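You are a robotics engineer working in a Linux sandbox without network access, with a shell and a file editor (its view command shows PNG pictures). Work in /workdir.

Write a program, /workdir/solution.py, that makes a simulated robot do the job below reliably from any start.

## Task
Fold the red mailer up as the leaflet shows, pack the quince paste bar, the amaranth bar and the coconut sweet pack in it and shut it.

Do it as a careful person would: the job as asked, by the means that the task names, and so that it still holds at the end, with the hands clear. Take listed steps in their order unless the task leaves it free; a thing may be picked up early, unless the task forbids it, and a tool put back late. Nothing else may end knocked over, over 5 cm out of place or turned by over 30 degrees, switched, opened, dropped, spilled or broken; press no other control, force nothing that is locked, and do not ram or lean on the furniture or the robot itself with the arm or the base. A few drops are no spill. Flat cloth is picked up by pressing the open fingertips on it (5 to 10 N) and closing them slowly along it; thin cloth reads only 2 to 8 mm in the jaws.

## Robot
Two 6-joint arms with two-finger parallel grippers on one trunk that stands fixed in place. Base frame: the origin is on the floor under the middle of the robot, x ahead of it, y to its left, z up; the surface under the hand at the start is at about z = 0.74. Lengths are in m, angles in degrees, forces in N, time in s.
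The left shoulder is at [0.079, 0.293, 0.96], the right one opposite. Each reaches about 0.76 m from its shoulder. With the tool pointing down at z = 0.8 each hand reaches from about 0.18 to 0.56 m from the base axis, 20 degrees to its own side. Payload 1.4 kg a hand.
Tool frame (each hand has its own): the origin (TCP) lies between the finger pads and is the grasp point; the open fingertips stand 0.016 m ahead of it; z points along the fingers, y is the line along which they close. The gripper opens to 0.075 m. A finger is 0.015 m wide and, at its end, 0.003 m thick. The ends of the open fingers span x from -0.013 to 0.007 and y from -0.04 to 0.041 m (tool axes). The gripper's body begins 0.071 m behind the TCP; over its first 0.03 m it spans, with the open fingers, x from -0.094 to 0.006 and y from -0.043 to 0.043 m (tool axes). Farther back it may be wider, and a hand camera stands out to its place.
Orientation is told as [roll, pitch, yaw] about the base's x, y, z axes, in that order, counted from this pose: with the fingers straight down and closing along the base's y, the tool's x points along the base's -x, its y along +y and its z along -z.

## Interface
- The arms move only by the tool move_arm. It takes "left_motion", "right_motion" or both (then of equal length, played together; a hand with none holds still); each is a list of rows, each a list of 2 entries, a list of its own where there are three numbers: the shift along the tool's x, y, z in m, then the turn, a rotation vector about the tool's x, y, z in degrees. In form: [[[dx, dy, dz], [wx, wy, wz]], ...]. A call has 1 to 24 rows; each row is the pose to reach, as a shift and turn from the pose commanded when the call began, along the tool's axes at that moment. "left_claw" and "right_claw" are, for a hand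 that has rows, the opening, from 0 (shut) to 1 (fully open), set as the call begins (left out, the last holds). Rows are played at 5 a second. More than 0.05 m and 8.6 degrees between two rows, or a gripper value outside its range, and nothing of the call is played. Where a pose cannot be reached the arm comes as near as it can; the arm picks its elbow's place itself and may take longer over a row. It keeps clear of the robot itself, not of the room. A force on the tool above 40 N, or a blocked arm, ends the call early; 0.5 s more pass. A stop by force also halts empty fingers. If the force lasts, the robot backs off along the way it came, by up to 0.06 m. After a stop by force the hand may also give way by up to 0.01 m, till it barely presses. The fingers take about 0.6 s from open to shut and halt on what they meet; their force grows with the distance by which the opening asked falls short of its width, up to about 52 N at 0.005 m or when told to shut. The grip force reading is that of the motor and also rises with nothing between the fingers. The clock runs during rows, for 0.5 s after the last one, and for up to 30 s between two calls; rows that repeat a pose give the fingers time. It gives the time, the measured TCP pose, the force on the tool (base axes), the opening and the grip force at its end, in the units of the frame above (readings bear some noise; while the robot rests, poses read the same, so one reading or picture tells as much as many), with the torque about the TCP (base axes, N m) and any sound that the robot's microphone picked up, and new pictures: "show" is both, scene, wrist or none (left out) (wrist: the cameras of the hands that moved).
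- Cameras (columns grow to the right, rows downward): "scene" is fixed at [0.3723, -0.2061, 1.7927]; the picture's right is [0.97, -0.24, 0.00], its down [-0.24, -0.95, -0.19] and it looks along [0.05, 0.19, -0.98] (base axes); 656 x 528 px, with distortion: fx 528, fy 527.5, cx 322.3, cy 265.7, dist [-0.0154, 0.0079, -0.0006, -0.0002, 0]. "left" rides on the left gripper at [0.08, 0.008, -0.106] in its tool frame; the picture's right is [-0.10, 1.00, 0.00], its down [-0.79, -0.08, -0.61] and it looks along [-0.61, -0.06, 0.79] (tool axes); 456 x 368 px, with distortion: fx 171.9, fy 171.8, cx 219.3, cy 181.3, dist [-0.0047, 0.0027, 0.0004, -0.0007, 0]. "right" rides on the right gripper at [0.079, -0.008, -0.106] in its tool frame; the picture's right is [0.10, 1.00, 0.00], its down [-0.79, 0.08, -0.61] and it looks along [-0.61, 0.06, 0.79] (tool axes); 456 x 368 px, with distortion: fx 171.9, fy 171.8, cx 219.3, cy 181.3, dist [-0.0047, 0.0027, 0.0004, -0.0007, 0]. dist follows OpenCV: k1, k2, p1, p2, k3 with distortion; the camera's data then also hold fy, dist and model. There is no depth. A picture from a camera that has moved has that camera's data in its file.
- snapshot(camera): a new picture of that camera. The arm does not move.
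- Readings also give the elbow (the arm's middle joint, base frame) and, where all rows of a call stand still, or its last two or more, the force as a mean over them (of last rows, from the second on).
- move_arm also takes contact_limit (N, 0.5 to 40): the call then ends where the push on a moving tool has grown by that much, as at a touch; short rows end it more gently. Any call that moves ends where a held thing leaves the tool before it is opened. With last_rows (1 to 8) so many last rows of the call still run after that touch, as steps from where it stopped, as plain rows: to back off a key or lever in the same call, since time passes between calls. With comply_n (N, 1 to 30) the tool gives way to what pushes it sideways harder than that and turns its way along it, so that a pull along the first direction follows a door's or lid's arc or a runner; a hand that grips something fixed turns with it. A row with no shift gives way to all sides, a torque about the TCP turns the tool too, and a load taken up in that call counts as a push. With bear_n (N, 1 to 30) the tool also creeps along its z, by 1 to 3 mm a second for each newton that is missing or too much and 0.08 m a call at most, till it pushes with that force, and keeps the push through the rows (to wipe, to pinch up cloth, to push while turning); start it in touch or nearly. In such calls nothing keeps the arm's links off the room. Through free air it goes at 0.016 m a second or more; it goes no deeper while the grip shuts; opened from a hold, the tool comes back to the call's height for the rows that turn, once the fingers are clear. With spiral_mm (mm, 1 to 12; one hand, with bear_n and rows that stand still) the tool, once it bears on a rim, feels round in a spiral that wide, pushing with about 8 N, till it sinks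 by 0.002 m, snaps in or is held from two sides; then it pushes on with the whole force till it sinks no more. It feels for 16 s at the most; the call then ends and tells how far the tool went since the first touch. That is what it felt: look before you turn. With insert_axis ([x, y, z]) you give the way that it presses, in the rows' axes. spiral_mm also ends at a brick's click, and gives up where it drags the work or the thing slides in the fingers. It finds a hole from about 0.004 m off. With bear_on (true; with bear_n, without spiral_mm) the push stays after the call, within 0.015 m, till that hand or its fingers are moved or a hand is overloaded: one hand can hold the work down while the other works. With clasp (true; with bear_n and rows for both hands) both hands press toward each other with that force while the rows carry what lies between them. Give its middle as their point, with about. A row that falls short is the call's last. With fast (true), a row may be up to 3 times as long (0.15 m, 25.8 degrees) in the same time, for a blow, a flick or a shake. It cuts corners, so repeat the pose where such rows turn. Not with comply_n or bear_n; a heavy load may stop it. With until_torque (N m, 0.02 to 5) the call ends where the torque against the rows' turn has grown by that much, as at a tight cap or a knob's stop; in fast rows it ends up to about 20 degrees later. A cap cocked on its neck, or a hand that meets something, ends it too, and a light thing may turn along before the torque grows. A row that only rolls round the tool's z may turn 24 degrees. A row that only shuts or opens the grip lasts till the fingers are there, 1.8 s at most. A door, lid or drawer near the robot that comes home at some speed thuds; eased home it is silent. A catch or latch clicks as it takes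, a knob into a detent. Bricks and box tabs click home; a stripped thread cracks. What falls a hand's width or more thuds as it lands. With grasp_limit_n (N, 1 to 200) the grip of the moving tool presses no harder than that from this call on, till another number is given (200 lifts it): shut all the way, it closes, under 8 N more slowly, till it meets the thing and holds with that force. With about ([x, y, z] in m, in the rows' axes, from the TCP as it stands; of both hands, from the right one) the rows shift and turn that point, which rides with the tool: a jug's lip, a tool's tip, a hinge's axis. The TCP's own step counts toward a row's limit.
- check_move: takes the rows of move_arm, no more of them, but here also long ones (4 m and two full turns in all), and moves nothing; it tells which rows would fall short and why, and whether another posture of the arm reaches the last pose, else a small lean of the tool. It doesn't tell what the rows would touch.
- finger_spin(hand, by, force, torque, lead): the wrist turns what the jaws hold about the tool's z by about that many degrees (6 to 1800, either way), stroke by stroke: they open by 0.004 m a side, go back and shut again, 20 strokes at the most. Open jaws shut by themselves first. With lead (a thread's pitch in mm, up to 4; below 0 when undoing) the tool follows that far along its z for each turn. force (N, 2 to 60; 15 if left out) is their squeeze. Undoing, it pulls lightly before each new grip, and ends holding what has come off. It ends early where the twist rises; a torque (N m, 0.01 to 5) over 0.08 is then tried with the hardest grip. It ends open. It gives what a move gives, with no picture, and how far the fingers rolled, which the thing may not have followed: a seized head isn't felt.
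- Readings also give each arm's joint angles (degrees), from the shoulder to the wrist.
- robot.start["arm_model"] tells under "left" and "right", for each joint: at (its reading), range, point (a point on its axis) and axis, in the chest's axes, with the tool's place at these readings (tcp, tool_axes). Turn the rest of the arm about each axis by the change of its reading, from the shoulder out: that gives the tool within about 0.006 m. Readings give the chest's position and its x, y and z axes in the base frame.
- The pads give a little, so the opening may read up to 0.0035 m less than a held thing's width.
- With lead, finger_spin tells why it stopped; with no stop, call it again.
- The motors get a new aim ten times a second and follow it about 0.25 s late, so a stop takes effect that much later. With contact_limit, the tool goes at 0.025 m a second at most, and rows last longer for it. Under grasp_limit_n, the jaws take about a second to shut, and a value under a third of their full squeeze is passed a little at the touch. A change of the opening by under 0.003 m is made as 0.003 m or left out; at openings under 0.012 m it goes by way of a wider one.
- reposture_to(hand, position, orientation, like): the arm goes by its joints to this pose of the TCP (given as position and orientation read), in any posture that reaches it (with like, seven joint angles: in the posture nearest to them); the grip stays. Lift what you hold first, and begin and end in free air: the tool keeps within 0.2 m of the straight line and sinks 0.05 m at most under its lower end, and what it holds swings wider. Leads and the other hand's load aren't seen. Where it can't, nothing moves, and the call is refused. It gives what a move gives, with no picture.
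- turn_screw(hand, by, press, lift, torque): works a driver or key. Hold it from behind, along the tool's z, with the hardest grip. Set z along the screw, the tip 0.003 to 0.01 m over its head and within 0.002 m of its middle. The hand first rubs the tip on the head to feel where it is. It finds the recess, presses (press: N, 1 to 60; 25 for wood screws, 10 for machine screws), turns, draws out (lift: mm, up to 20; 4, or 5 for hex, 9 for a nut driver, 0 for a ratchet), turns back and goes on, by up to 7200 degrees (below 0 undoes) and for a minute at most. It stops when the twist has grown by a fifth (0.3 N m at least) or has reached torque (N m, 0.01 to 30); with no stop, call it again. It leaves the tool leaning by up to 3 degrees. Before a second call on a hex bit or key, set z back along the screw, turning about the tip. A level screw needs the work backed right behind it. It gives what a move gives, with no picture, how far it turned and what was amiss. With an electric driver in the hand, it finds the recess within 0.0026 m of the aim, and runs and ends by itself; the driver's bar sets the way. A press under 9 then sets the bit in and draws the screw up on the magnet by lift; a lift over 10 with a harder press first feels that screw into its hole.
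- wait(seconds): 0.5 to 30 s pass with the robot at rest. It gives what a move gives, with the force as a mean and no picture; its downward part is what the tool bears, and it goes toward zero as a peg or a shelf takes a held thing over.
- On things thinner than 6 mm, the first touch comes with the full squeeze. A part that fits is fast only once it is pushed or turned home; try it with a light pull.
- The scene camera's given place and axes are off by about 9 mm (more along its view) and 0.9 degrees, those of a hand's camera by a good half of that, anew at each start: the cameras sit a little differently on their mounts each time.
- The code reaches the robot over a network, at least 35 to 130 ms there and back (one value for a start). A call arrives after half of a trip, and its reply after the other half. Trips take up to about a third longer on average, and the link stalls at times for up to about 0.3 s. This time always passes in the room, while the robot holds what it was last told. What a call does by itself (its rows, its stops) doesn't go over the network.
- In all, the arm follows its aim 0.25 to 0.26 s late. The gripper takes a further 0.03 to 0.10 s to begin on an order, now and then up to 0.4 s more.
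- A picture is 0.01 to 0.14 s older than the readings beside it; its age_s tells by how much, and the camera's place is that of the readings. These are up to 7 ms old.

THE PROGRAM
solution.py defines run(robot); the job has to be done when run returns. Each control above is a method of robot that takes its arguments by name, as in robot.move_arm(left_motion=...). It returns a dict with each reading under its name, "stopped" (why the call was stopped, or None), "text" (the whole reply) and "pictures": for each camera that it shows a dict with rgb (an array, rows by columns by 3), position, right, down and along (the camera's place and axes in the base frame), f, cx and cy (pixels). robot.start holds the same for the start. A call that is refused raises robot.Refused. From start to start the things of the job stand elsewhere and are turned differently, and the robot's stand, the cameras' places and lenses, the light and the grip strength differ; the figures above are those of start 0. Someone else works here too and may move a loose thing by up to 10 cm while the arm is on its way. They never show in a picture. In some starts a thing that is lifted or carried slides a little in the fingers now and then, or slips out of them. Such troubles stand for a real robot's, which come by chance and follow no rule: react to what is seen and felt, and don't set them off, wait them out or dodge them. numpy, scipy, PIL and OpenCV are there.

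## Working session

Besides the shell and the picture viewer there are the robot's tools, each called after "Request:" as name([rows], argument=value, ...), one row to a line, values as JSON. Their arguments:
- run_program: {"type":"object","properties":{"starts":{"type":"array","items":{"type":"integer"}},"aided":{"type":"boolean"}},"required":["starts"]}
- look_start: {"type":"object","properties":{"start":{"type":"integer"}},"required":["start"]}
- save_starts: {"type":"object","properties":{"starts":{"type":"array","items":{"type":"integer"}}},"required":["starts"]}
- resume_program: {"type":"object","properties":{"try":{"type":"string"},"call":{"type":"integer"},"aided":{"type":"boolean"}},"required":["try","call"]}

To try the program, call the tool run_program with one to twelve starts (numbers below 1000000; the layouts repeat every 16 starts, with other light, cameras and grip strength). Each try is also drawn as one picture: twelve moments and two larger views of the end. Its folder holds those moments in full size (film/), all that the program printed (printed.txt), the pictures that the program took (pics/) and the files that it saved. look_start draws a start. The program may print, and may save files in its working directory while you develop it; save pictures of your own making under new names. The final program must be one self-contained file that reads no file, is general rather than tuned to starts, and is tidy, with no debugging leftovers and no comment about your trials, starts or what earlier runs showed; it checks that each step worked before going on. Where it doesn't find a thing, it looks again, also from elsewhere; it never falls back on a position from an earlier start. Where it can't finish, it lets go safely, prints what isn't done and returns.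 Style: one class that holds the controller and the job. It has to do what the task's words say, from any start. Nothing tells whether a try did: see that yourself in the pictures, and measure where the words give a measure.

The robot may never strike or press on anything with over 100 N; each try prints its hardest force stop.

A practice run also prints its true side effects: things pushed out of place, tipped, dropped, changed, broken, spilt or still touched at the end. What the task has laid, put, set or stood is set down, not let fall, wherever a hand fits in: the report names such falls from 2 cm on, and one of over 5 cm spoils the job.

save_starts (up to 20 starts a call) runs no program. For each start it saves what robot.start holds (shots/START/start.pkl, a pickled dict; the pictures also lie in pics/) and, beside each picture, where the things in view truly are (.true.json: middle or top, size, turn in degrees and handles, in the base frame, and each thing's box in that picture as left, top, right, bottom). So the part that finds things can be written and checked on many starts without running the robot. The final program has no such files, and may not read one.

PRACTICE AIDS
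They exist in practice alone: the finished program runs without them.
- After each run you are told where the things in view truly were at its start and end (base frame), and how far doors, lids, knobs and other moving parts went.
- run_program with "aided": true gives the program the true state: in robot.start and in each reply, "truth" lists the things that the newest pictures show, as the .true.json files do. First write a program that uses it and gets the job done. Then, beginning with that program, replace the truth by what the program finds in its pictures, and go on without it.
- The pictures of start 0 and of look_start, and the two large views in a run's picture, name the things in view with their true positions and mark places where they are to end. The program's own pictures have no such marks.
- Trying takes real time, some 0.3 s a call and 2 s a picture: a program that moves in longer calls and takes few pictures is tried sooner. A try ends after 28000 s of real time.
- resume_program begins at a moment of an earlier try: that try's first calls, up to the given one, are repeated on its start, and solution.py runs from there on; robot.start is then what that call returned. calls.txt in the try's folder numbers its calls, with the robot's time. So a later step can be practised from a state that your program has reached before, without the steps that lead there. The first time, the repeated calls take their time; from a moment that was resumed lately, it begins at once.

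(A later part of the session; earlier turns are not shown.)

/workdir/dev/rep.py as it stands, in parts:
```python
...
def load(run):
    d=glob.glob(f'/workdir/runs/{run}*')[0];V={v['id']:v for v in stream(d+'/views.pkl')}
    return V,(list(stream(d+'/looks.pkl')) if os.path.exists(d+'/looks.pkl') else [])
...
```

View /tmp/v.png

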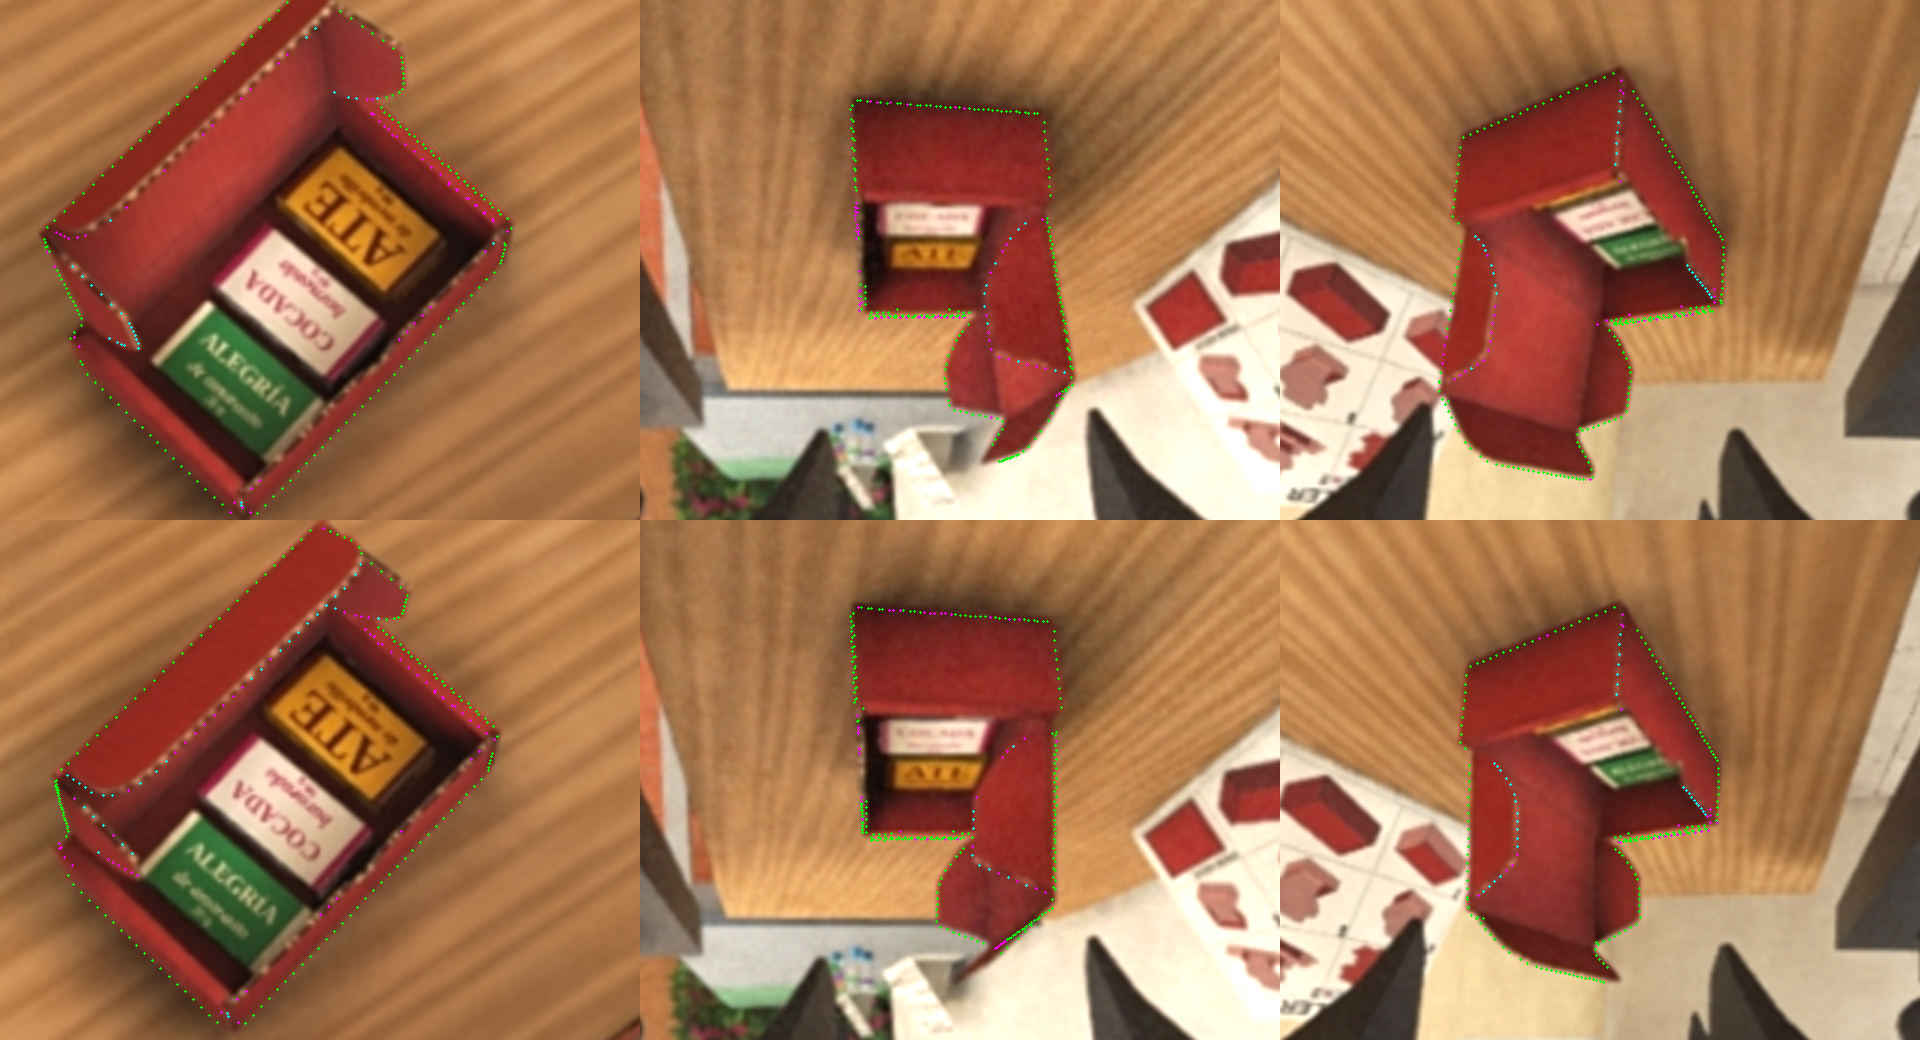

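```bash
cd /workdir/dev && for r in 074_start6 074_start8 071_start10; do grep lower_lid ../runs/$r/moves.txt | sed 's/dq\[[^]]*\]//' | tr -s ' ' | cut -d' ' -f5- | tr '\n' '|'; echo; done; python - <<'E'
from rep import *
for r in '069','071_start10','074_start6','074_start8':
    V,LL=load(r);print([(round(V[L['ids'][-1]]['A']['left wing']),round(V[L['ids'][-1]]['A']['right wing'])) for L in LL[-7:]])
E
```

```text
e[ 2 -1 4] F[ 0 -5 -1]|e[ 1 -1 3] F[-2 7 1]|e[-1 5 5] F[-1 4 2]|e[-2 4 6] F[ 2 -3 0]|e[-2 1 5] F[0 2 2]|e[ 0 -3 5] F[ 1 -1 3]|e[1 1 1] F[ 1 0 -3]|
e[2 0 0] F[ 0 -3 -2]|e[0 2 3] F[-1 2 1]|e[-2 6 2] F[-1 4 1]|e[-2 6 3] F[-2 4 1]|e[-2 5 3] F[-2 2 2]|e[-2 4 3] F[0 1 2]|e[ 2 2 -2] F[ 0 1 -1]|
e[ 0 1 -1] F[ 1 -5 -2]|e[-2 2 1] F[-2 4 1]|e[-3 7 2] F[-2 5 3]|e[-3 5 2] F[-2 3 3]|e[-3 3 2] F[0 1 2]|e[-1 -2 1] F[ 1 -1 3]|e[ 0 0 -2] F[ 1 -3 -1]|
[(0, 0), (0, 0), (0, 91), (89, 91), (89, 91), (89, 91), (89, 91)]
[(0, 0), (0, 90), (90, 90), (90, 90), (90, 90), (90, 90), (90, 90)]
[(0, 0), (0, 90), (90, 90), (90, 90), (90, 90), (90, 90), (90, 90)]
[(0, 91), (90, 91), (90, 91), (90, 91), (90, 91), (90, 91), (90, 91)]
```

```bash
cd /workdir; wc -l dev/*.py; cat solution.py
```

```text
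   135 dev/aid.py
    61 dev/bot.py
    81 dev/bot2.py
    42 dev/bot3.py
    20 dev/boxstat.py
    26 dev/build.py
    38 dev/chk.py
   160 dev/control.py
    90 dev/core.py
    44 dev/dry.py
   139 dev/eyes.py
    91 dev/geo.py
    29 dev/geo0.py
    17 dev/he.py
    30 dev/he2.py
   584 dev/job.py
    17 dev/jtest.py
    31 dev/k2.py
    35 dev/kin.py
    14 dev/lookstat.py
    18 dev/rect.py
    30 dev/rep.py
    20 dev/resid.py
   402 dev/sight.py
    23 dev/swdata.py
    12 dev/swshow.py
    23 dev/swstat.py
    35 dev/templ.py
    64 dev/vis.py
  2311 total
import sys
sys.path.insert(0,'/workdir/dev')
from aid import *
import job
def run(robot):
  b=Dev(robot);b.loud=('on','slid');b.keys=('L',);b.look()
  try:
    for name,bad in zip(SWEETS,((20,0,35),(-52,0,0),None)):
        b.achieve('pack',lambda:b.stowed(name),lambda:b.pack(name),{},3);print(np.round(b.boxed(name)),b.inside())
        if name[0]=='q':
            b.slot=lambda n:np.array(bad);b.reseat(name);del b.slot
        if name[0]=='a':
            b.swing({'left':b.within(-190,0,0,90)},{'left':0});b.move({'left':[b.within(-10,4,0,85),b.within(-10,4,0,0),b.within(-50,4,0,0),b.within(-10,4,0,0),b.within(-10,4,0,85),b.within(-190,0,0,90)]},step=20)
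        if bad: b.look();print('bad',np.round(b.boxed(name)),b.inside())
        for k in range(3):
            if b.seated(name): break
            b.reseat(name);b.look();print(np.round(b.boxed(name)),b.inside())
    b.mark('filled')
    b.steps('make_lid')
    print(b.angles(('L','T','lw','rw','li','ri')),b.inside())
  except Exception as e: print(repr(e))
```

```bash
cd /workdir; cat dev/job.py
```

```text
from eyes import *

PRESS_SPOTS = np.array([(u, v, 0.) for u, v in [(0, -80), (0, 0), (0, 90), (0, 170), (0, 250)] + [
    (s * u, v) for s in (1, -1) for u, v in [(185, 0), (110, 0), (70, -80), (70, 90), (85, 185)]]])
INLAND = cv2.erode(np.uint8(CHART >= 0), np.ones((41, 41)), borderValue=0)
SLOTS = dict(zip(SWEETS, (52, -52, 0)))
SIDE_FOLDED = {'outer': 90, 'top': 80, 'inner': 100, 'front ear': 90, 'back ear': 90}
OTHER = dict(zip(HANDS, HANDS[::-1]))


def upright(hand, p):
    """A pose with the fingers down, or as near to that as the reach allows."""
    toward, far = bearing(hand, p)
    return p, tool(180, min(40., max(0., far - 400) / 4), toward)


class Job(Eyes):
    def stroke(self, course, spots):
        """The poses of both hands, as far as they can follow a course from these two spots and stay on the card."""
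        poses = []
        for (R, t), (lagging, origin) in course:
            tips = spots @ R.T + t
            cells = np.clip((((tips - origin) @ lagging)[:, :2] + (230, 125)) * 2, 0, (919, 839)).astype(int)
            pair = {h: upright(h, p) for h, p in zip(HANDS, tips)}
            if (tips[0, 1] - tips[1, 1] < 130 or tips[:, 0].min() < max(self.edge + 25, 240) or not INLAND[cells[:, 1], cells[:, 0]].all()
                    or any(self.joints(h, pose)[1] < 6 for h, pose in pair.items())):
                break
            poses.append(pair)
        return poses

    def slide(self, shift, turn):
        """Slides the flat blank under two pressing hands. They slip on it, so they go farther than it is to go."""
        centre, now = self.centroid(), figures(self.box)[2]
        far = np.linalg.norm(shift)

        def pose(k, slip):
            R = rot('z', now + k * (turn + slip * (.7 * turn + np.clip(2 * turn, -9, 9))))
            return R, centre + k * (shift + slip * (.4 * shift + min(far, 8) * unit(shift))) - R @ CENTROID
        course = [(pose(k, 1), pose(k, 0)) for k in np.linspace(0, 1, int(far / 16 + abs(turn) / 4.5) + 4)]
        pairs = [np.array([a, b]) for a in PRESS_SPOTS for b in PRESS_SPOTS if 190 < np.linalg.norm(a - b) < 340]
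        poses = max((self.stroke(course, pair) for pair in pairs), key=lambda P: len(P) and
                    len(P) - max(bearing(h, pair[h][0])[1] for pair in P for h in HANDS) / 500);print('stroke',len(poses),len(course),shift.round(),round(turn))
        if len(poses) < 2:
            raise RuntimeError('the hands cannot reach the flat mailer')
        self.swing({h: (p + 70 * UP, R) for h, (p, R) in poses[0].items()}, dict.fromkeys(HANDS, 0))
        self.move({h: [(p + 14 * UP, R)] for h, (p, R) in poses[0].items()})
        self.move({h: [self.aim(h)] for h in HANDS}, hold=12, bear_n=4);self.show('left','down');self.show('right','down')
        for hand in HANDS:
            self.touched(hand, CARD)
        self.sent = {h: self.reading(h) for h in HANDS}
        low = {h: self.where(h)[0][2] - 1.5 for h in HANDS}
        self.move({h: [(pair[h][0] + low[h] * UP, pair[h][1]) for pair in poses[1:]] for h in HANDS}, hold=2, bear_n=4)
        self.sent = {h: self.reading(h) for h in HANDS}
        self.move({h: [(self.aim(h)[0] + 70 * UP, self.aim(h)[1])] for h in HANDS})

    def lay_out(self):
        """Brings the flat blank in front of the robot, its lid to one side."""
        for _ in range(12):
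            views = self.rest()
            self.box = placed(*find_blank(views)[0]);self.compare('flat')
            shift, turn = (self.station, 0, 0) - self.centroid(), wrap(-2 * figures(self.box)[2]) / 2
            if np.linalg.norm(shift) < 22 and abs(turn) < 8:
                return
            self.slide(shift, turn * (np.linalg.norm(shift) < 90))
        raise RuntimeError('the flat mailer could not be slid into place')

    def nip(self, hand, edge, out, camera):
        """Starts a flat flap: one finger hooks its edge, the other bears on the card inside the crease, and the hand rolls."""
        inward = -heading(out)

        def pose(tilt, reach, z):
            return finger(np.array([*edge, z]) + reach * inward, tool(camera, tilt, out), inward, 75)
        self.reach({hand: pose(-3.5, 69, 45)}, {hand: 75})
        self.go(hand, pose(-3.5, 69, 12))
        self.go(hand, pose(-3.5, 69, 1), pose(-3.5, 84, 1), pose(-3.5, 80, -10), step=10)
        self.show(hand,'press')
        self.go(hand, pose(-3.5, 82, -10), claw=0, hold=2, grasp_limit_n=12)
        self.show(hand,'shut')
        self.go(hand, *[pose(t, 86 + t * .2, -11 - t * .2) for t in (4, 11, 18, 25, 32)])
        self.show(hand,'rolled')
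        p, R = self.local(*self.where(hand))
        self.go(hand, (p + 25 * UP, R), pose(-3.5, 69, 40), claw=75, grasp_limit_n=200)

    def start_flaps(self, fore, aft):
        for hand, name, v in ((fore, 'front', -117), (aft, 'tuck', 284)):
            if self.bend[name] < 7:
                self.nip(hand, (30 * SIDE[fore], v), math.copysign(90, v), 90 + 90 * SIDE[fore])

    def on(self, panel, u, v, **bent):
        """A point of a panel in the box's frame, with the creases as last seen but for those given."""
        R, t = panel_frames(dict(self.bend, **bent), (np.eye(3), np.zeros(3)))[panel]
        return R @ [u, v, 0] + t

    def astray(self):
        """How far the box has to be shifted and turned to stand before the robot, its lid away."""
        return (self.station, 0, 0) - self.box[1], wrap(self.facing - figures(self.box)[2])

    def squared(self):
        shift, turn = self.astray()
        return np.linalg.norm(shift / (14, 25, 1)) < 1 and abs(turn) < 6

    def carry(self):
        """Takes the box by its front wall and slides it to its place."""
        (shift, turn), now = self.astray(), figures(self.box)[2]
        course = [(rot('z', now + k * turn), self.box[1] + k * shift) for k in np.linspace(0, 1, 11)]

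        def follow(hand, p, R):
            rooms = [self.joints(hand, (B @ p + t, B @ R))[1] for B, t in course]
            return next((k for k, room in enumerate(rooms) if room < 4), len(rooms)), R[2, 2] < -.99, min(rooms)
        grips = [(h, np.array([u, -59 - 36 * math.sin(math.radians(tilt)), 38]), tool(camera, tilt, 90))
                 for h in HANDS for u in (-40, 40) for camera in (0, 180) for tilt in (15, 0, -12)]
        hand, p, R = max(grips, key=lambda grip: follow(*grip))
        steps, over = follow(hand, p, R)[0], self.on('front', p[0], -117)
        if steps < 2:
            raise RuntimeError('the front wall is out of reach')
        if self.local(*self.aim(hand))[0][1] > 120:
            self.reach({hand: ([p[0], 170, 275], R)}, {hand: 36})
            self.go(hand, ([p[0], -40, 268], R), (over + 50 * UP, R), step=45)
        else:
            self.reach({hand: (over + 50 * UP, R)}, {hand: 36})
        self.go(hand, (over + 20 * UP, R), ((over + p) / 2 * (1, 1, 0) + 38 * UP, R))
        self.go(hand, (p, R), claw=0, hold=4, grasp_limit_n=25);self.show(hand,'pinched')
        self.move({hand: [(B @ p + t, B @ R) for B, t in course[1:steps]]}, hold=1)
        self.box = course[steps - 1];self.show(hand,'turned')
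        self.go(hand, (p, R), (over + 50 * UP, R), claw=50, grasp_limit_n=200, step=20)
        if steps < 7:
            self.go(hand, ([p[0], -60, 268], R), step=45)

    def raise_back(self, fore, aft):
        camera, behind = 90 + 90 * SIDE[fore], heading(90)
        holder = tool(camera, 43, 90)

        def lifter(v, z, tilt=55, opening=75):
            return finger([0, v, z], tool(camera, tilt, -90), behind, opening)

        def swept(angle, radius=170, *grip):
            return lifter(*(rot('x', angle) @ [0, radius, 0] + [0, 59, 0])[1:], *grip)
        self.reach({fore: ([0, -30, 50], holder), aft: lifter(296, 40)}, {fore: 0, aft: 75})
        self.both({fore: [([0, -30, z], holder) for z in (10, -14)], aft: [lifter(296, z) for z in (14, 5)]}, step=15, hold=1)
        self.go(aft, lifter(284, 5), lifter(272, 6), lifter(258, 10), swept(8, 197), swept(22, 196), swept(38, 194), step=45);self.show(aft,'in')
        self.go(aft, swept(20, 197, 60), lifter(254, 11, 70), lifter(206, 11, 72), swept(22, 150, 72), step=45);self.show(aft,'in')
        self.go(aft, *[swept(a, 150, min(72, 102 - a), 24) for a in range(22, 107, 14)], claw=24, step=45);self.show(aft,'swept')
        self.go(aft, swept(106, 156, -4), swept(104, 159, 35), swept(106, 157, 67), swept(114, 135, 72), swept(116, 90, 72), claw=75, step=45)
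        self.show(aft,'mid');self.show(fore)
        self.go(aft, swept(120, 70, 70, 0), swept(128, 50, 66, 0), swept(141, 47, 50, 0), swept(158, 46, 34, 0), claw=0, step=15)
        for _ in range(6):
            self.show(aft,'deep')
            (p, R), high = self.aim(aft), self.where(aft)[0][2] - 21
            if high < 1 or np.linalg.norm(self.force(aft)) > 31:
                break
            self.shift(aft, min(6., 1.8 * high) * R[:, 2], step=3.1)
        self.dwell(10);self.show(aft,'top')
        self.go(aft, swept(135, 44, 45, 0), lifter(50, 44, 55, 0), lifter(70, 46, 70, 0), lifter(120, 50, 70, 0), step=20);self.show(aft,'off')
        self.both({aft: [([0, 210, 90], tool(camera, 50, -90))], fore: [([0, -45, 60], holder)]}, step=45)

    def raise_front(self, fore, aft):
        camera, far = 90 + 90 * SIDE[fore], SIDE[fore]
        holder = tool(camera, 15, camera + 180)

        def pusher(out, z, tilt=55, opening=24):
            return finger([-28 * far, -59 - out, z], tool(camera, tilt, 90), heading(-90), opening)
        self.reach({aft: ([-25 * far, 170, 275], holder), fore: pusher(69, 60)}, {fore: 24, aft: 0})
        self.go(aft, ([-25 * far, -20, 270], holder), ([-25 * far, -20, 70], holder), step=45)
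        self.both({aft: [([-25 * far, 6, z], holder) for z in (10, -6)], fore: [pusher(69, z) for z in (14, 5)]}, step=15, hold=1)
        self.go(fore, *[pusher(*p) for p in ((57, 5), (38, 7), (36, 18), (33, 30), (24, 42), (10, 50), (-12, 49))], step=15);self.show(fore,'up')
        self.go(fore, *[pusher(*p) for p in ((10, 48), (34, 34), (62, 44))])
        self.go(fore, pusher(55, 36, 56, 0), claw=0)
        self.go(fore, *[pusher(out, z, 56, 0) for out, z in ((36, 33), (24, 43), (10, 50), (-6, 50), (-22, 43), (-39, 31))], step=15)
        self.dwell(4);self.show(fore,'top')
        self.go(fore, *[pusher(out, z, 56, 0) for out, z in ((-10, 45), (30, 38), (70, 90))])
        self.go(aft, ([-25 * far, -20, 90], holder), ([-25 * far, -20, 270], holder), ([-25 * far, 170, 275], holder), step=45)

    def inward(self, hand, tilt=28):
        """The hand's axes with its camera outward and its fingers leaning in toward the box's middle."""
        return tool(90 - 90 * SIDE[hand], tilt, 90 + 90 * SIDE[hand])

    def fold_ears(self, hand, other):
        s = SIDE[hand]
        slant, level = tool(90 + 125 * s, 42, 90 + 60 * s), tool(270, 58, 90 + 90 * s)

        def on_ear(wall, angle, aside=(0, 0, 0)):
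            name, give = f'{hand} {wall} ear', np.interp(angle, (-20, 10, 60, 100), (0, 18, 18, 5))
            p = self.on(name, s * 137, 85 if wall == 'back' else -85, **{name: angle, wall: self.bend[wall] + give})
            return np.array([p[0], p[1], max(p[2], 27)]) + aside, slant
        outside = (s * 60, 0, 50)
        self.reach({other: ([-s * 55, -10, 90], self.inward(other)), hand: on_ear('front', -35, outside)}, {hand: 0, other: 0})
        self.both({other: [([-s * 55, -10, z], self.inward(other)) for z in (15, 5, -4)], hand: [on_ear('front', -35)]});self.show(other,'hold')
        behind = [([s * u, v, z], level) for u, v, z in ((200, 60, 60), (185, 118, 45), (122, 118, 27), (128, 55, 27))]
        for wall, approach, first in (('front', [], -15), ('back', behind, 50)):
            self.go(hand, *approach, *[on_ear(wall, a) for a in np.linspace(first, 130, int((130 - first) / 20) + 1)], step=30)
            self.dwell(2);self.show(hand,wall)
            self.go(hand, on_ear(wall, 90), on_ear(wall, 55), on_ear(wall, 55, outside))
        self.go(other, ([-s * 45, -10, 90], self.inward(other)))

    def beside(self, hand, u, z, tilt, opening, lean=24, v=-15):
        """The pose that has the tip of the hand's outer finger at (u, z), the jaws across a side wall."""
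        s = SIDE[hand]
        return finger([s * u, v, z], tool(270, tilt, 90 + 90 * s) @ rot('y', -lean), [s, 0, -.5], opening)

    def take_front(self, hand):
        """Pinches the front wall on the hand's own side and holds it upright."""
        s, R = SIDE[hand], self.inward(hand)
        top = self.on('front', s * 55, -117)
        self.go(hand, (top + 25 * UP, R), ([s * 55, (top[1] - 59) / 2, 35], R), ([s * 55, -61, 35], R), claw=36, grasp_limit_n=200)
        self.go(hand, ([s * 55, -59, 35], R), claw=0, hold=3)

    def let_go(self, hand):
        p, R = self.local(*self.where(hand))
        self.go(hand, (p, R), (p, R), (p + 75 * UP, R), claw=36, grasp_limit_n=200)

    def crease_side(self, hand, other):
        s, holder = SIDE[hand], self.inward(other)

        def at(u, z, lean=24):
            return self.beside(hand, u, z, 55, 48, lean, -32)

        def around(u, z, radius, angle, lean=24):
            return at(*(np.array([u, z]) + radius * heading(angle)[:2]), lean=lean)
        self.reach({other: ([-s * 55, -70, 110], holder), hand: at(238, 40, 0)}, {hand: 48, other: 36})
        self.take_front(other);self.show(other,'pinch')
        if self.bend[f'{hand} outer'] > 25:
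            return
        self.both({other: [([-s * 55, -55, 68], rot('x', -10) @ holder)], hand: [at(238, 8, 0)]}, step=20, hold=1);self.show(other,'lift')
        self.go(hand, at(170, 8, 0), step=15);self.show(hand,'under')
        self.go(other, ([-s * 55, -59, 32], holder), step=15);self.show(hand,'lowered')
        self.go(hand, *[around(98, 0, radius, a, min(24, a / 2)) for radius, a in ((74, 16), (75, 32), (77, 50))], step=20);self.show(hand,'half')
        self.go(hand, around(98, 0, 80, 70), around(98, 0, 86, 90), step=20);self.show(hand,'up')
        self.go(hand, *[around(90, 58, 44, a) for a in (95, 120, 145, 165)], step=20)
        self.show(hand,'over')
        self.go(hand, at(70, 98), at(120, 100), at(168, 80))
        self.show(hand,'off')

    def roll_side(self, hand):
        def at(*args):
            return self.beside(hand, *args)
        self.go(hand, at(168, 75, 75, 75), at(165, 48, 75, 75), claw=75)
        self.go(hand, at(99, 48, 75, 75), step=20);self.show(hand,'backed')
        self.go(hand, at(99, 48, 68, 52), at(99, 48, 0, 52), claw=52);self.show(hand,'rolled')
        self.go(hand, at(99, 35, 0, 40), claw=40, step=8);self.show(hand,'down')
        self.go(hand, at(99, 22, 0, 33), at(99, 11, 0, 33), claw=33, step=8);self.show(hand,'down')
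        self.clicks = 0
        for _ in range(4):
            if self.opening(hand) > 11:
                self.go(hand, at(100, 11, 0, 26), claw=26, hold=1)
                self.go(hand, at(99, 12, 0, 9), at(99, 15, 0, 9), claw=0, grasp_limit_n=200, hold=3);self.show(hand,'shut')
            if self.clicks < 2 and self.opening(hand) <= 11:
< truncated lines 247-312 >
...=20);self.show(hand,'down')
        self.go(other, ([-s * 12, 80, 40], stop), ([-s * 10, 66, 6], stop), ([-s * 12, 66, -9], stop), step=25);self.show(other,'stop')
        self.go(hand, on_tuck(54, 70, (2, 2)), on_tuck(54, 90, (6, 5)), step=10);self.show(hand,'90')
        self.go(hand, on_tuck(55, 110, (10, 8)), step=10);self.show(hand,'110')
        self.settle(hand, on_tuck(55, 110));self.show(hand,'settled');self.show(other)
        give = (self.local(*self.aim(hand))[0] - on_tuck(55, 110)[0])[1:]
        self.go(hand, on_tuck(62, 110, give - (0, 3)), on_tuck(69, 108, give - (0, 6)), step=8, hold=1);self.show(hand,'in')
        self.go(hand, on_tuck(67, 108, (-20, 12)), on_tuck(67, 108, (-40, 60)), step=25);self.show(hand,'off')
        self.go(other, ([-s * 12, 74, 10], stop), ([-s * 20, 90, 45], stop), ([-s * 170, 90, 90], stop), step=40)

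    def press_home(self, hand):
        def at(lid, above):
            return self.outside('lid', 0, 215, lid, 0) + above * UP, self.inward(hand, 18)
        self.reach({hand: at(66, 45)}, {hand: 0})
        self.go(hand, at(68, 2), at(80, -2), at(91, -5), step=15, hold=2);self.show(hand,'home')
        self.dwell(2)
        self.go(hand, at(91, 60))

    def fold_tuck(self, hand):
        s, lean = SIDE[hand], self.bend['back'] + self.bend['lid'] - 90

        def at(tuck, back=0, press=0):
            R = rot('x', lean + tuck) @ self.inward(hand, 68)
            return self.on('tuck', s * 52, 250, tuck=tuck) - back * R[:, 2] - press * UP, R
        now = self.bend['tuck']
        self.reach({hand: at(now, 90)}, {hand: 40})
        self.go(hand, at(now))
        self.go(hand, at(now), claw=0, hold=3);self.show(hand,'pinch')
        fold = [at(a, 0, 14) for a in np.arange(now, 108, 7.5)]
        fold = [pose for pose in fold if self.joints(hand, self.world(*pose))[1] > 3]
        self.go(hand, *fold, hold=8, turn=8);self.show(hand,'top')
        self.go(hand, at(75, 0, 8), at(52));self.show(hand,'back')
        self.go(hand, at(52), at(52), at(52, 90), claw=26)

    def best_grip(self, name, leans=(35,), rolls=(0,), skews=(0, 14, -14)):
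        """The hand and the pose that take a sweet across its width most squarely, or None if none is within reach."""
        x, y, yaw = self.sweets[name]
        hand, grips = HANDS[int(y < 0)], []
        for skew, end, lean, roll in itertools.product(skews, (0, 180), leans, rolls):
            camera = yaw + skew + end
            p, R = np.array([x, y, 7 + .55 * abs(roll)]), spin(roll * heading(camera)) @ tool(camera, lean, camera + 180)
            room = min(self.joints(hand, (p + z * UP, R))[1] for z in (0, 40))
            if room > 3 and min(trunk_gap(p + z * UP, R) for z in (0, 40, 75)) > 15:
                grips.append((abs(skew) + abs(lean - 35) / 3 + 4 * abs(roll) - min(room, 25) / 4, hand, p, R))
        return min(grips, key=lambda grip: grip[0])[1:] if grips else None

    def take(self, name, **ways):
        """Goes for a sweet, looks again from above it and grips it. Gives the grip, or None if the sweet has to be sought anew."""
        hand, p, R = self.best_grip(name, **ways)
        self.swing({hand: (p + 75 * UP, R)}, {hand: 75}, hold=8)
        found = self.spot([self.view(hand)], name, near=p) and self.best_grip(name, **ways);self.compare(name)
        if found and found[0] == hand and np.linalg.norm(found[1] - p) < 25 and np.linalg.norm(unspin(found[2] @ R.T)) < 30:
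            _, p, R = found
            self.move({hand: [(p + 32 * UP, R)]})
            if self.move({hand: [(p, R)]}, step=8, hold=1, contact_limit=12):
                self.grip(hand, 0, limit=5, hold=6);self.show(hand,'gripped')
                if self.holding(hand):
                    return found
            self.grip(hand, 75)
            self.shift(hand, 75 * UP)
        return None

    def holding(self, hand):
        return 36 < self.opening(hand) < 52

    def free_spot(self, name):
        """A bare place for a sweet beside the work, or None."""
        x, y, own = CELL_X, CELL_Y, self.sweets[name]
        free = cv2.blur(np.float32(self.bare | (np.hypot(x - own[0], y - own[1]) < 60)), (29, 25)) > .93
        free &= (x > max(self.edge + 75, 320)) & (x < 520) & (y * np.sign(own[1]) > 375) & (np.abs(y) < 560)
        for other in self.sweets.values():
            if other is not None and other is not own:
                free &= np.hypot((x - other[0]) / 125, (y - other[1]) / 100) > 1
        cost = np.where(free, np.hypot(x - 420, 2 * np.abs(y) - 760), np.inf)
        return np.array([x.flat[cost.argmin()], y.flat[cost.argmin()], 0]) if free.any() else None

    def deliver(self, grip, way, landing):
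        """Carries a gripped sweet along a way and sets it down. If the way is barred, it goes back to where it lay."""
        hand, p, R = grip
        try:
            arrived = self.move({hand: [(p + 36 * UP, R), *way]}, step=40, hold=1)
        except self.troubles:
            arrived = False
        if self.holding(hand):
            if not arrived:
                way, landing = [(p + max(36, self.aim(hand)[0][2]) * UP, R)], (p, R)
                self.move({hand: way})
            self.move({hand: [landing]}, step=20, hold=2);self.show(hand,'down')
            self.grip(hand, self.opening(hand) + 8)
            self.move({hand: way[:-3:-1]}, step=40)

    def set_aside(self, name):
        """Puts a sweet where it is out of the way and easy to take."""
        ways = dict(leans=(35, 20, 0, 42, -20), rolls=(0, 8, -8), skews=(0, 14, -14, 28, -28))
        spot = self.free_spot(name)
        grip = spot is not None and self.best_grip(name, **ways) and self.take(name, **ways)
        if grip:
            hand, p, R = grip
            p, R = spot + p * UP, rot('z', 90 - math.degrees(math.atan2(R[1, 1], R[0, 1]))) @ R
            self.deliver(grip, [(p + 36 * UP, R)], (p, R))
            self.shift(hand, 40 * UP)

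    def clear_room(self, names, margin=350):
        """Sets those sweets aside that are in the way or hard to take, one after another."""
        for _ in range(len(names) + 3):
            views = self.peer_aside()
            self.bare = chart_bare(views)
            for name in names:
                self.spot(views, name) or self.seek(name);self.compare(name)
            awkward = [name for name in names if (abs(self.sweets[name][1]) < margin or not self.best_grip(name))
                       and self.free_spot(name) is not None]
            if not awkward:
                return
            for name in {self.sweets[name][1] > 0: name for name in awkward}.values():
                self.set_aside(name)

    def within(self, u, v, turn, above=0):
        """The pose (table frame) of a hand that holds a sweet in the box, leaning clear of the lid and the nearer side."""
        roll = rot('y', np.clip(-u / 5, -11, 11))
        return self.world((u, v, 13) + above * roll @ UP, roll @ rot('z', turn) @ tool(270, 35, 90))

    def pack(self, name):
        if self.sweets[name] is None or not self.best_grip(name):
            self.clear_room([name], 200)
        grip = self.best_grip(name) and self.take(name)
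        if grip:
            s, slot, self.sweets[name] = SIDE[grip[0]], self.slot(name), None
            p, R = self.within(*slot)
            way = [(self.box[0] @ q + self.box[1], R) for q in ((s * 260, -10, 45), (s * 190, -5, 93))]
            self.deliver(grip, way + [self.within(*slot, 80)], (p, R))

    def slot(self, name):
        """A sweet's place in the box, as (u, v, turn). The last one goes midway between the others."""
        others = [self.packed[other][0] for other in SWEETS[:2] if other in self.packed]
        return np.array([SLOTS[name] or (np.mean(others) if len(others) == 2 else 0), 4., 0])

    def stowed(self, name):
        """Whether a sweet is in the box, and notes where it lies."""
        found = self.boxed(name)
        if found:
            self.packed[name] = found
        return bool(found)

    def seated(self, name):
        """Whether a sweet in the box leaves room for the others and for the flaps of the lid, as far as can be seen."""
        return not self.stowed(name) or (np.abs(self.packed[name] - self.slot(name)) < (8, 12, 8)).all()

    def reseat(self, name):
        """Takes a sweet that lies amiss in the box again and puts it in its place."""
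        (u, v, turn), slot = self.packed[name], self.slot(name)
        if abs(u) > 57:
            return self.unjam(name)
        hand, turn = HANDS[int((turn if abs(turn) > 20 else u) > 0)], np.clip(turn, -70, 70)
        outside = self.box[0] @ (SIDE[hand] * 190, -5, 100) + self.box[1], self.within(*slot)[1]
        self.swing({hand: outside}, {hand: 60})
        self.move({hand: [self.within(u, v, turn, 85), self.within(u, v, turn, 36)]})
        self.move({hand: [self.within(u, v, turn)]}, step=8, hold=1, contact_limit=8)
        self.grip(hand, 0, limit=5, hold=6);self.show(hand,'on')
        if self.holding(hand):
            self.move({hand: [self.within(u, v, turn, 26), self.within(*slot, 26), self.within(*slot)]}, step=15, hold=2)
        self.grip(hand, max(52, self.opening(hand) + 8));self.show(hand,'slid')
        self.move({hand: [(self.aim(hand)[0] + 85 * UP, self.aim(hand)[1]), outside]}, step=40)

    def unjam(self, name):
        """Draws a sweet away from a side wall under the fingertips, while the other hand keeps the box from following."""
        u, v, _ = self.packed[name]
        hand = HANDS[int(u > 0)]
        s, other = SIDE[hand], OTHER[hand]
        outside, stop = ((s * 190, -5, 100), self.local(*self.within(u, v, 0))[1]), self.inward(other, 55)
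        self.reach({other: ([-s * 160, 0, 50], stop), hand: outside}, dict.fromkeys(HANDS, 0))
        self.go(other, ([-s * 103, 0, 20], stop))
        self.move({hand: [self.within(s * 65, v, 0, 85), self.within(s * 65, v, 0, 36)]})
        self.move({hand: [self.within(s * 65, v, 0)]}, step=8, contact_limit=4);self.show(hand,'on')
        z = self.local(*self.where(hand))[0][2] - 17
        self.move({hand: [self.within(s * 65, v, 0, z), self.within(s * 40, 2, 0, z)]}, step=6, hold=1);self.show(hand,'slid')
        self.both({hand: [self.local(*self.within(s * 48, 2, 0, 85)), outside], other: [([-s * 160, 0, 50], stop)]})

    def withdraw(self):
        """Lets go and lifts the hands clear, the one that holds the box steady last."""
        for hand in sorted(HANDS, key=self.opening, reverse=True):
            self.grip(hand, self.opening(hand) + 30 * (self.opening(hand) > 1))
            if trunk_gap(*self.aim(hand)) < 30:
                self.shift(hand, 50 * heading(0))
            p, R = self.aim(hand)
            if p[2] < 200:
                self.move({hand: [(p - 25 * R[:, 2], R), (p - 25 * R[:, 2] + 80 * UP, R)]})

    def achieve(self, what, done, step, expected, tries=3):
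        """Takes a step and looks at the outcome, till that is as it should be."""
        for _ in range(tries):
            if done():
                return
            try:
                step()
            except self.troubles as trouble:
                print(f'While trying to {what}: {trouble}.')
                self.withdraw()
            try:
                self.look(**expected)
            except self.troubles:
                self.withdraw()
                self.look(**expected)
        if not done():
            raise RuntimeError(f'could not {what}')

    def bent(self, least, *creases):
        return lambda: all(self.bend[name] > least for name in creases)

    def prepare(self):
        self.edge = find_edge(self.calibrate())
        self.station = max(388., self.edge + 70)
        self.clear_room(SWEETS)
        self.lay_out()
        self.calibrate()
        self.rest(())

    def make_walls(self):
        fore, aft = HANDS[::-1] if abs(figures(self.box)[2]) < 90 else HANDS
        self.achieve('start the flaps', self.bent(7, 'front', 'tuck'), lambda: self.start_flaps(fore, aft), {'front': 10, 'tuck': 10}, 10)
        self.achieve('raise the back wall', self.bent(82, 'back'), lambda: self.raise_back(fore, aft),
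                     {'back': 92, 'lid': -12, 'left back ear': -44, 'right back ear': -44})
        self.achieve('raise the front wall', self.bent(68, 'front'), lambda: self.raise_front(fore, aft), {'front': 78})

    def square(self):
        self.achieve('set the box straight', self.squared, self.carry, {})

    def make_ears(self):
        for hand in HANDS[::-1]:
            ears = f'{hand} front ear', f'{hand} back ear'
            self.square()
            self.achieve(f'fold the {hand} ears in', self.bent(60, *ears), lambda: self.fold_ears(hand, OTHER[hand]), dict.fromkeys(ears, 76))

    def make_sides(self):
        for hand in HANDS[::-1]:
            self.square()
            self.clicks = 0
            self.achieve(f'lock the {hand} side', lambda: f'{hand} inner' in self.locked, lambda: self.fold_side(hand),
                         {f'{hand} outer': 48, f'{hand} top': 45, f'{hand} inner': 35})

    def fill(self):
        for name in SWEETS:
            self.achieve(f'pack the {name}', lambda: self.stowed(name), lambda: self.pack(name), {}, 5);print(self.boxed(name) and np.round(self.boxed(name)),self.inside())
            with contextlib.suppress(RuntimeError):
                self.achieve(f'straighten the {name}', lambda: self.seated(name), lambda: self.reseat(name), {}, 4)

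    def make_lid(self):
        for hand in HANDS[::-1]:
            self.square()
            self.achieve(f'fold the {hand} wing', self.bent(78, f'{hand} wing'), lambda: self.fold_wing(hand, OTHER[hand]), {f'{hand} wing': 88})
        self.achieve('fold the tuck flap', self.bent(36, 'tuck'), lambda: self.fold_tuck('right'), {'tuck': 44})

    def close(self):
        self.station, self.facing = max(374., self.edge + 60), -78.
        self.square()
        self.achieve('lower the lid', self.bent(25, 'lid'), lambda: self.lower_lid('right'), {'lid': 38})
        self.achieve('tuck the flap in', self.bent(64, 'lid'), lambda: self.shut('right', 'left'), {'lid': 76, 'tuck': 100})
        self.achieve('press the lid home', self.bent(86, 'lid'), lambda: self.press_home('right'), {'lid': 91, 'tuck': 89})

    def work(self):
        stages = {'lay the things out': self.prepare, 'raise the walls': self.make_walls, 'fold the ears in': self.make_ears,
                  'lock the sides': self.make_sides, 'pack the sweets': self.fill, 'fold the wings and the tuck flap': self.make_lid,
                  'shut the lid': self.close}
        for name in list(stages):
            try:
                stages[name]()
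            except self.troubles as trouble:
                print(f'Stopped: {trouble}. Not done: {"; ".join(stages)}.')
                with contextlib.suppress(*self.troubles):
                    self.withdraw()
                    self.rest(())
                return
            del stages[name]
        print('The mailer is folded, packed and shut.')
```

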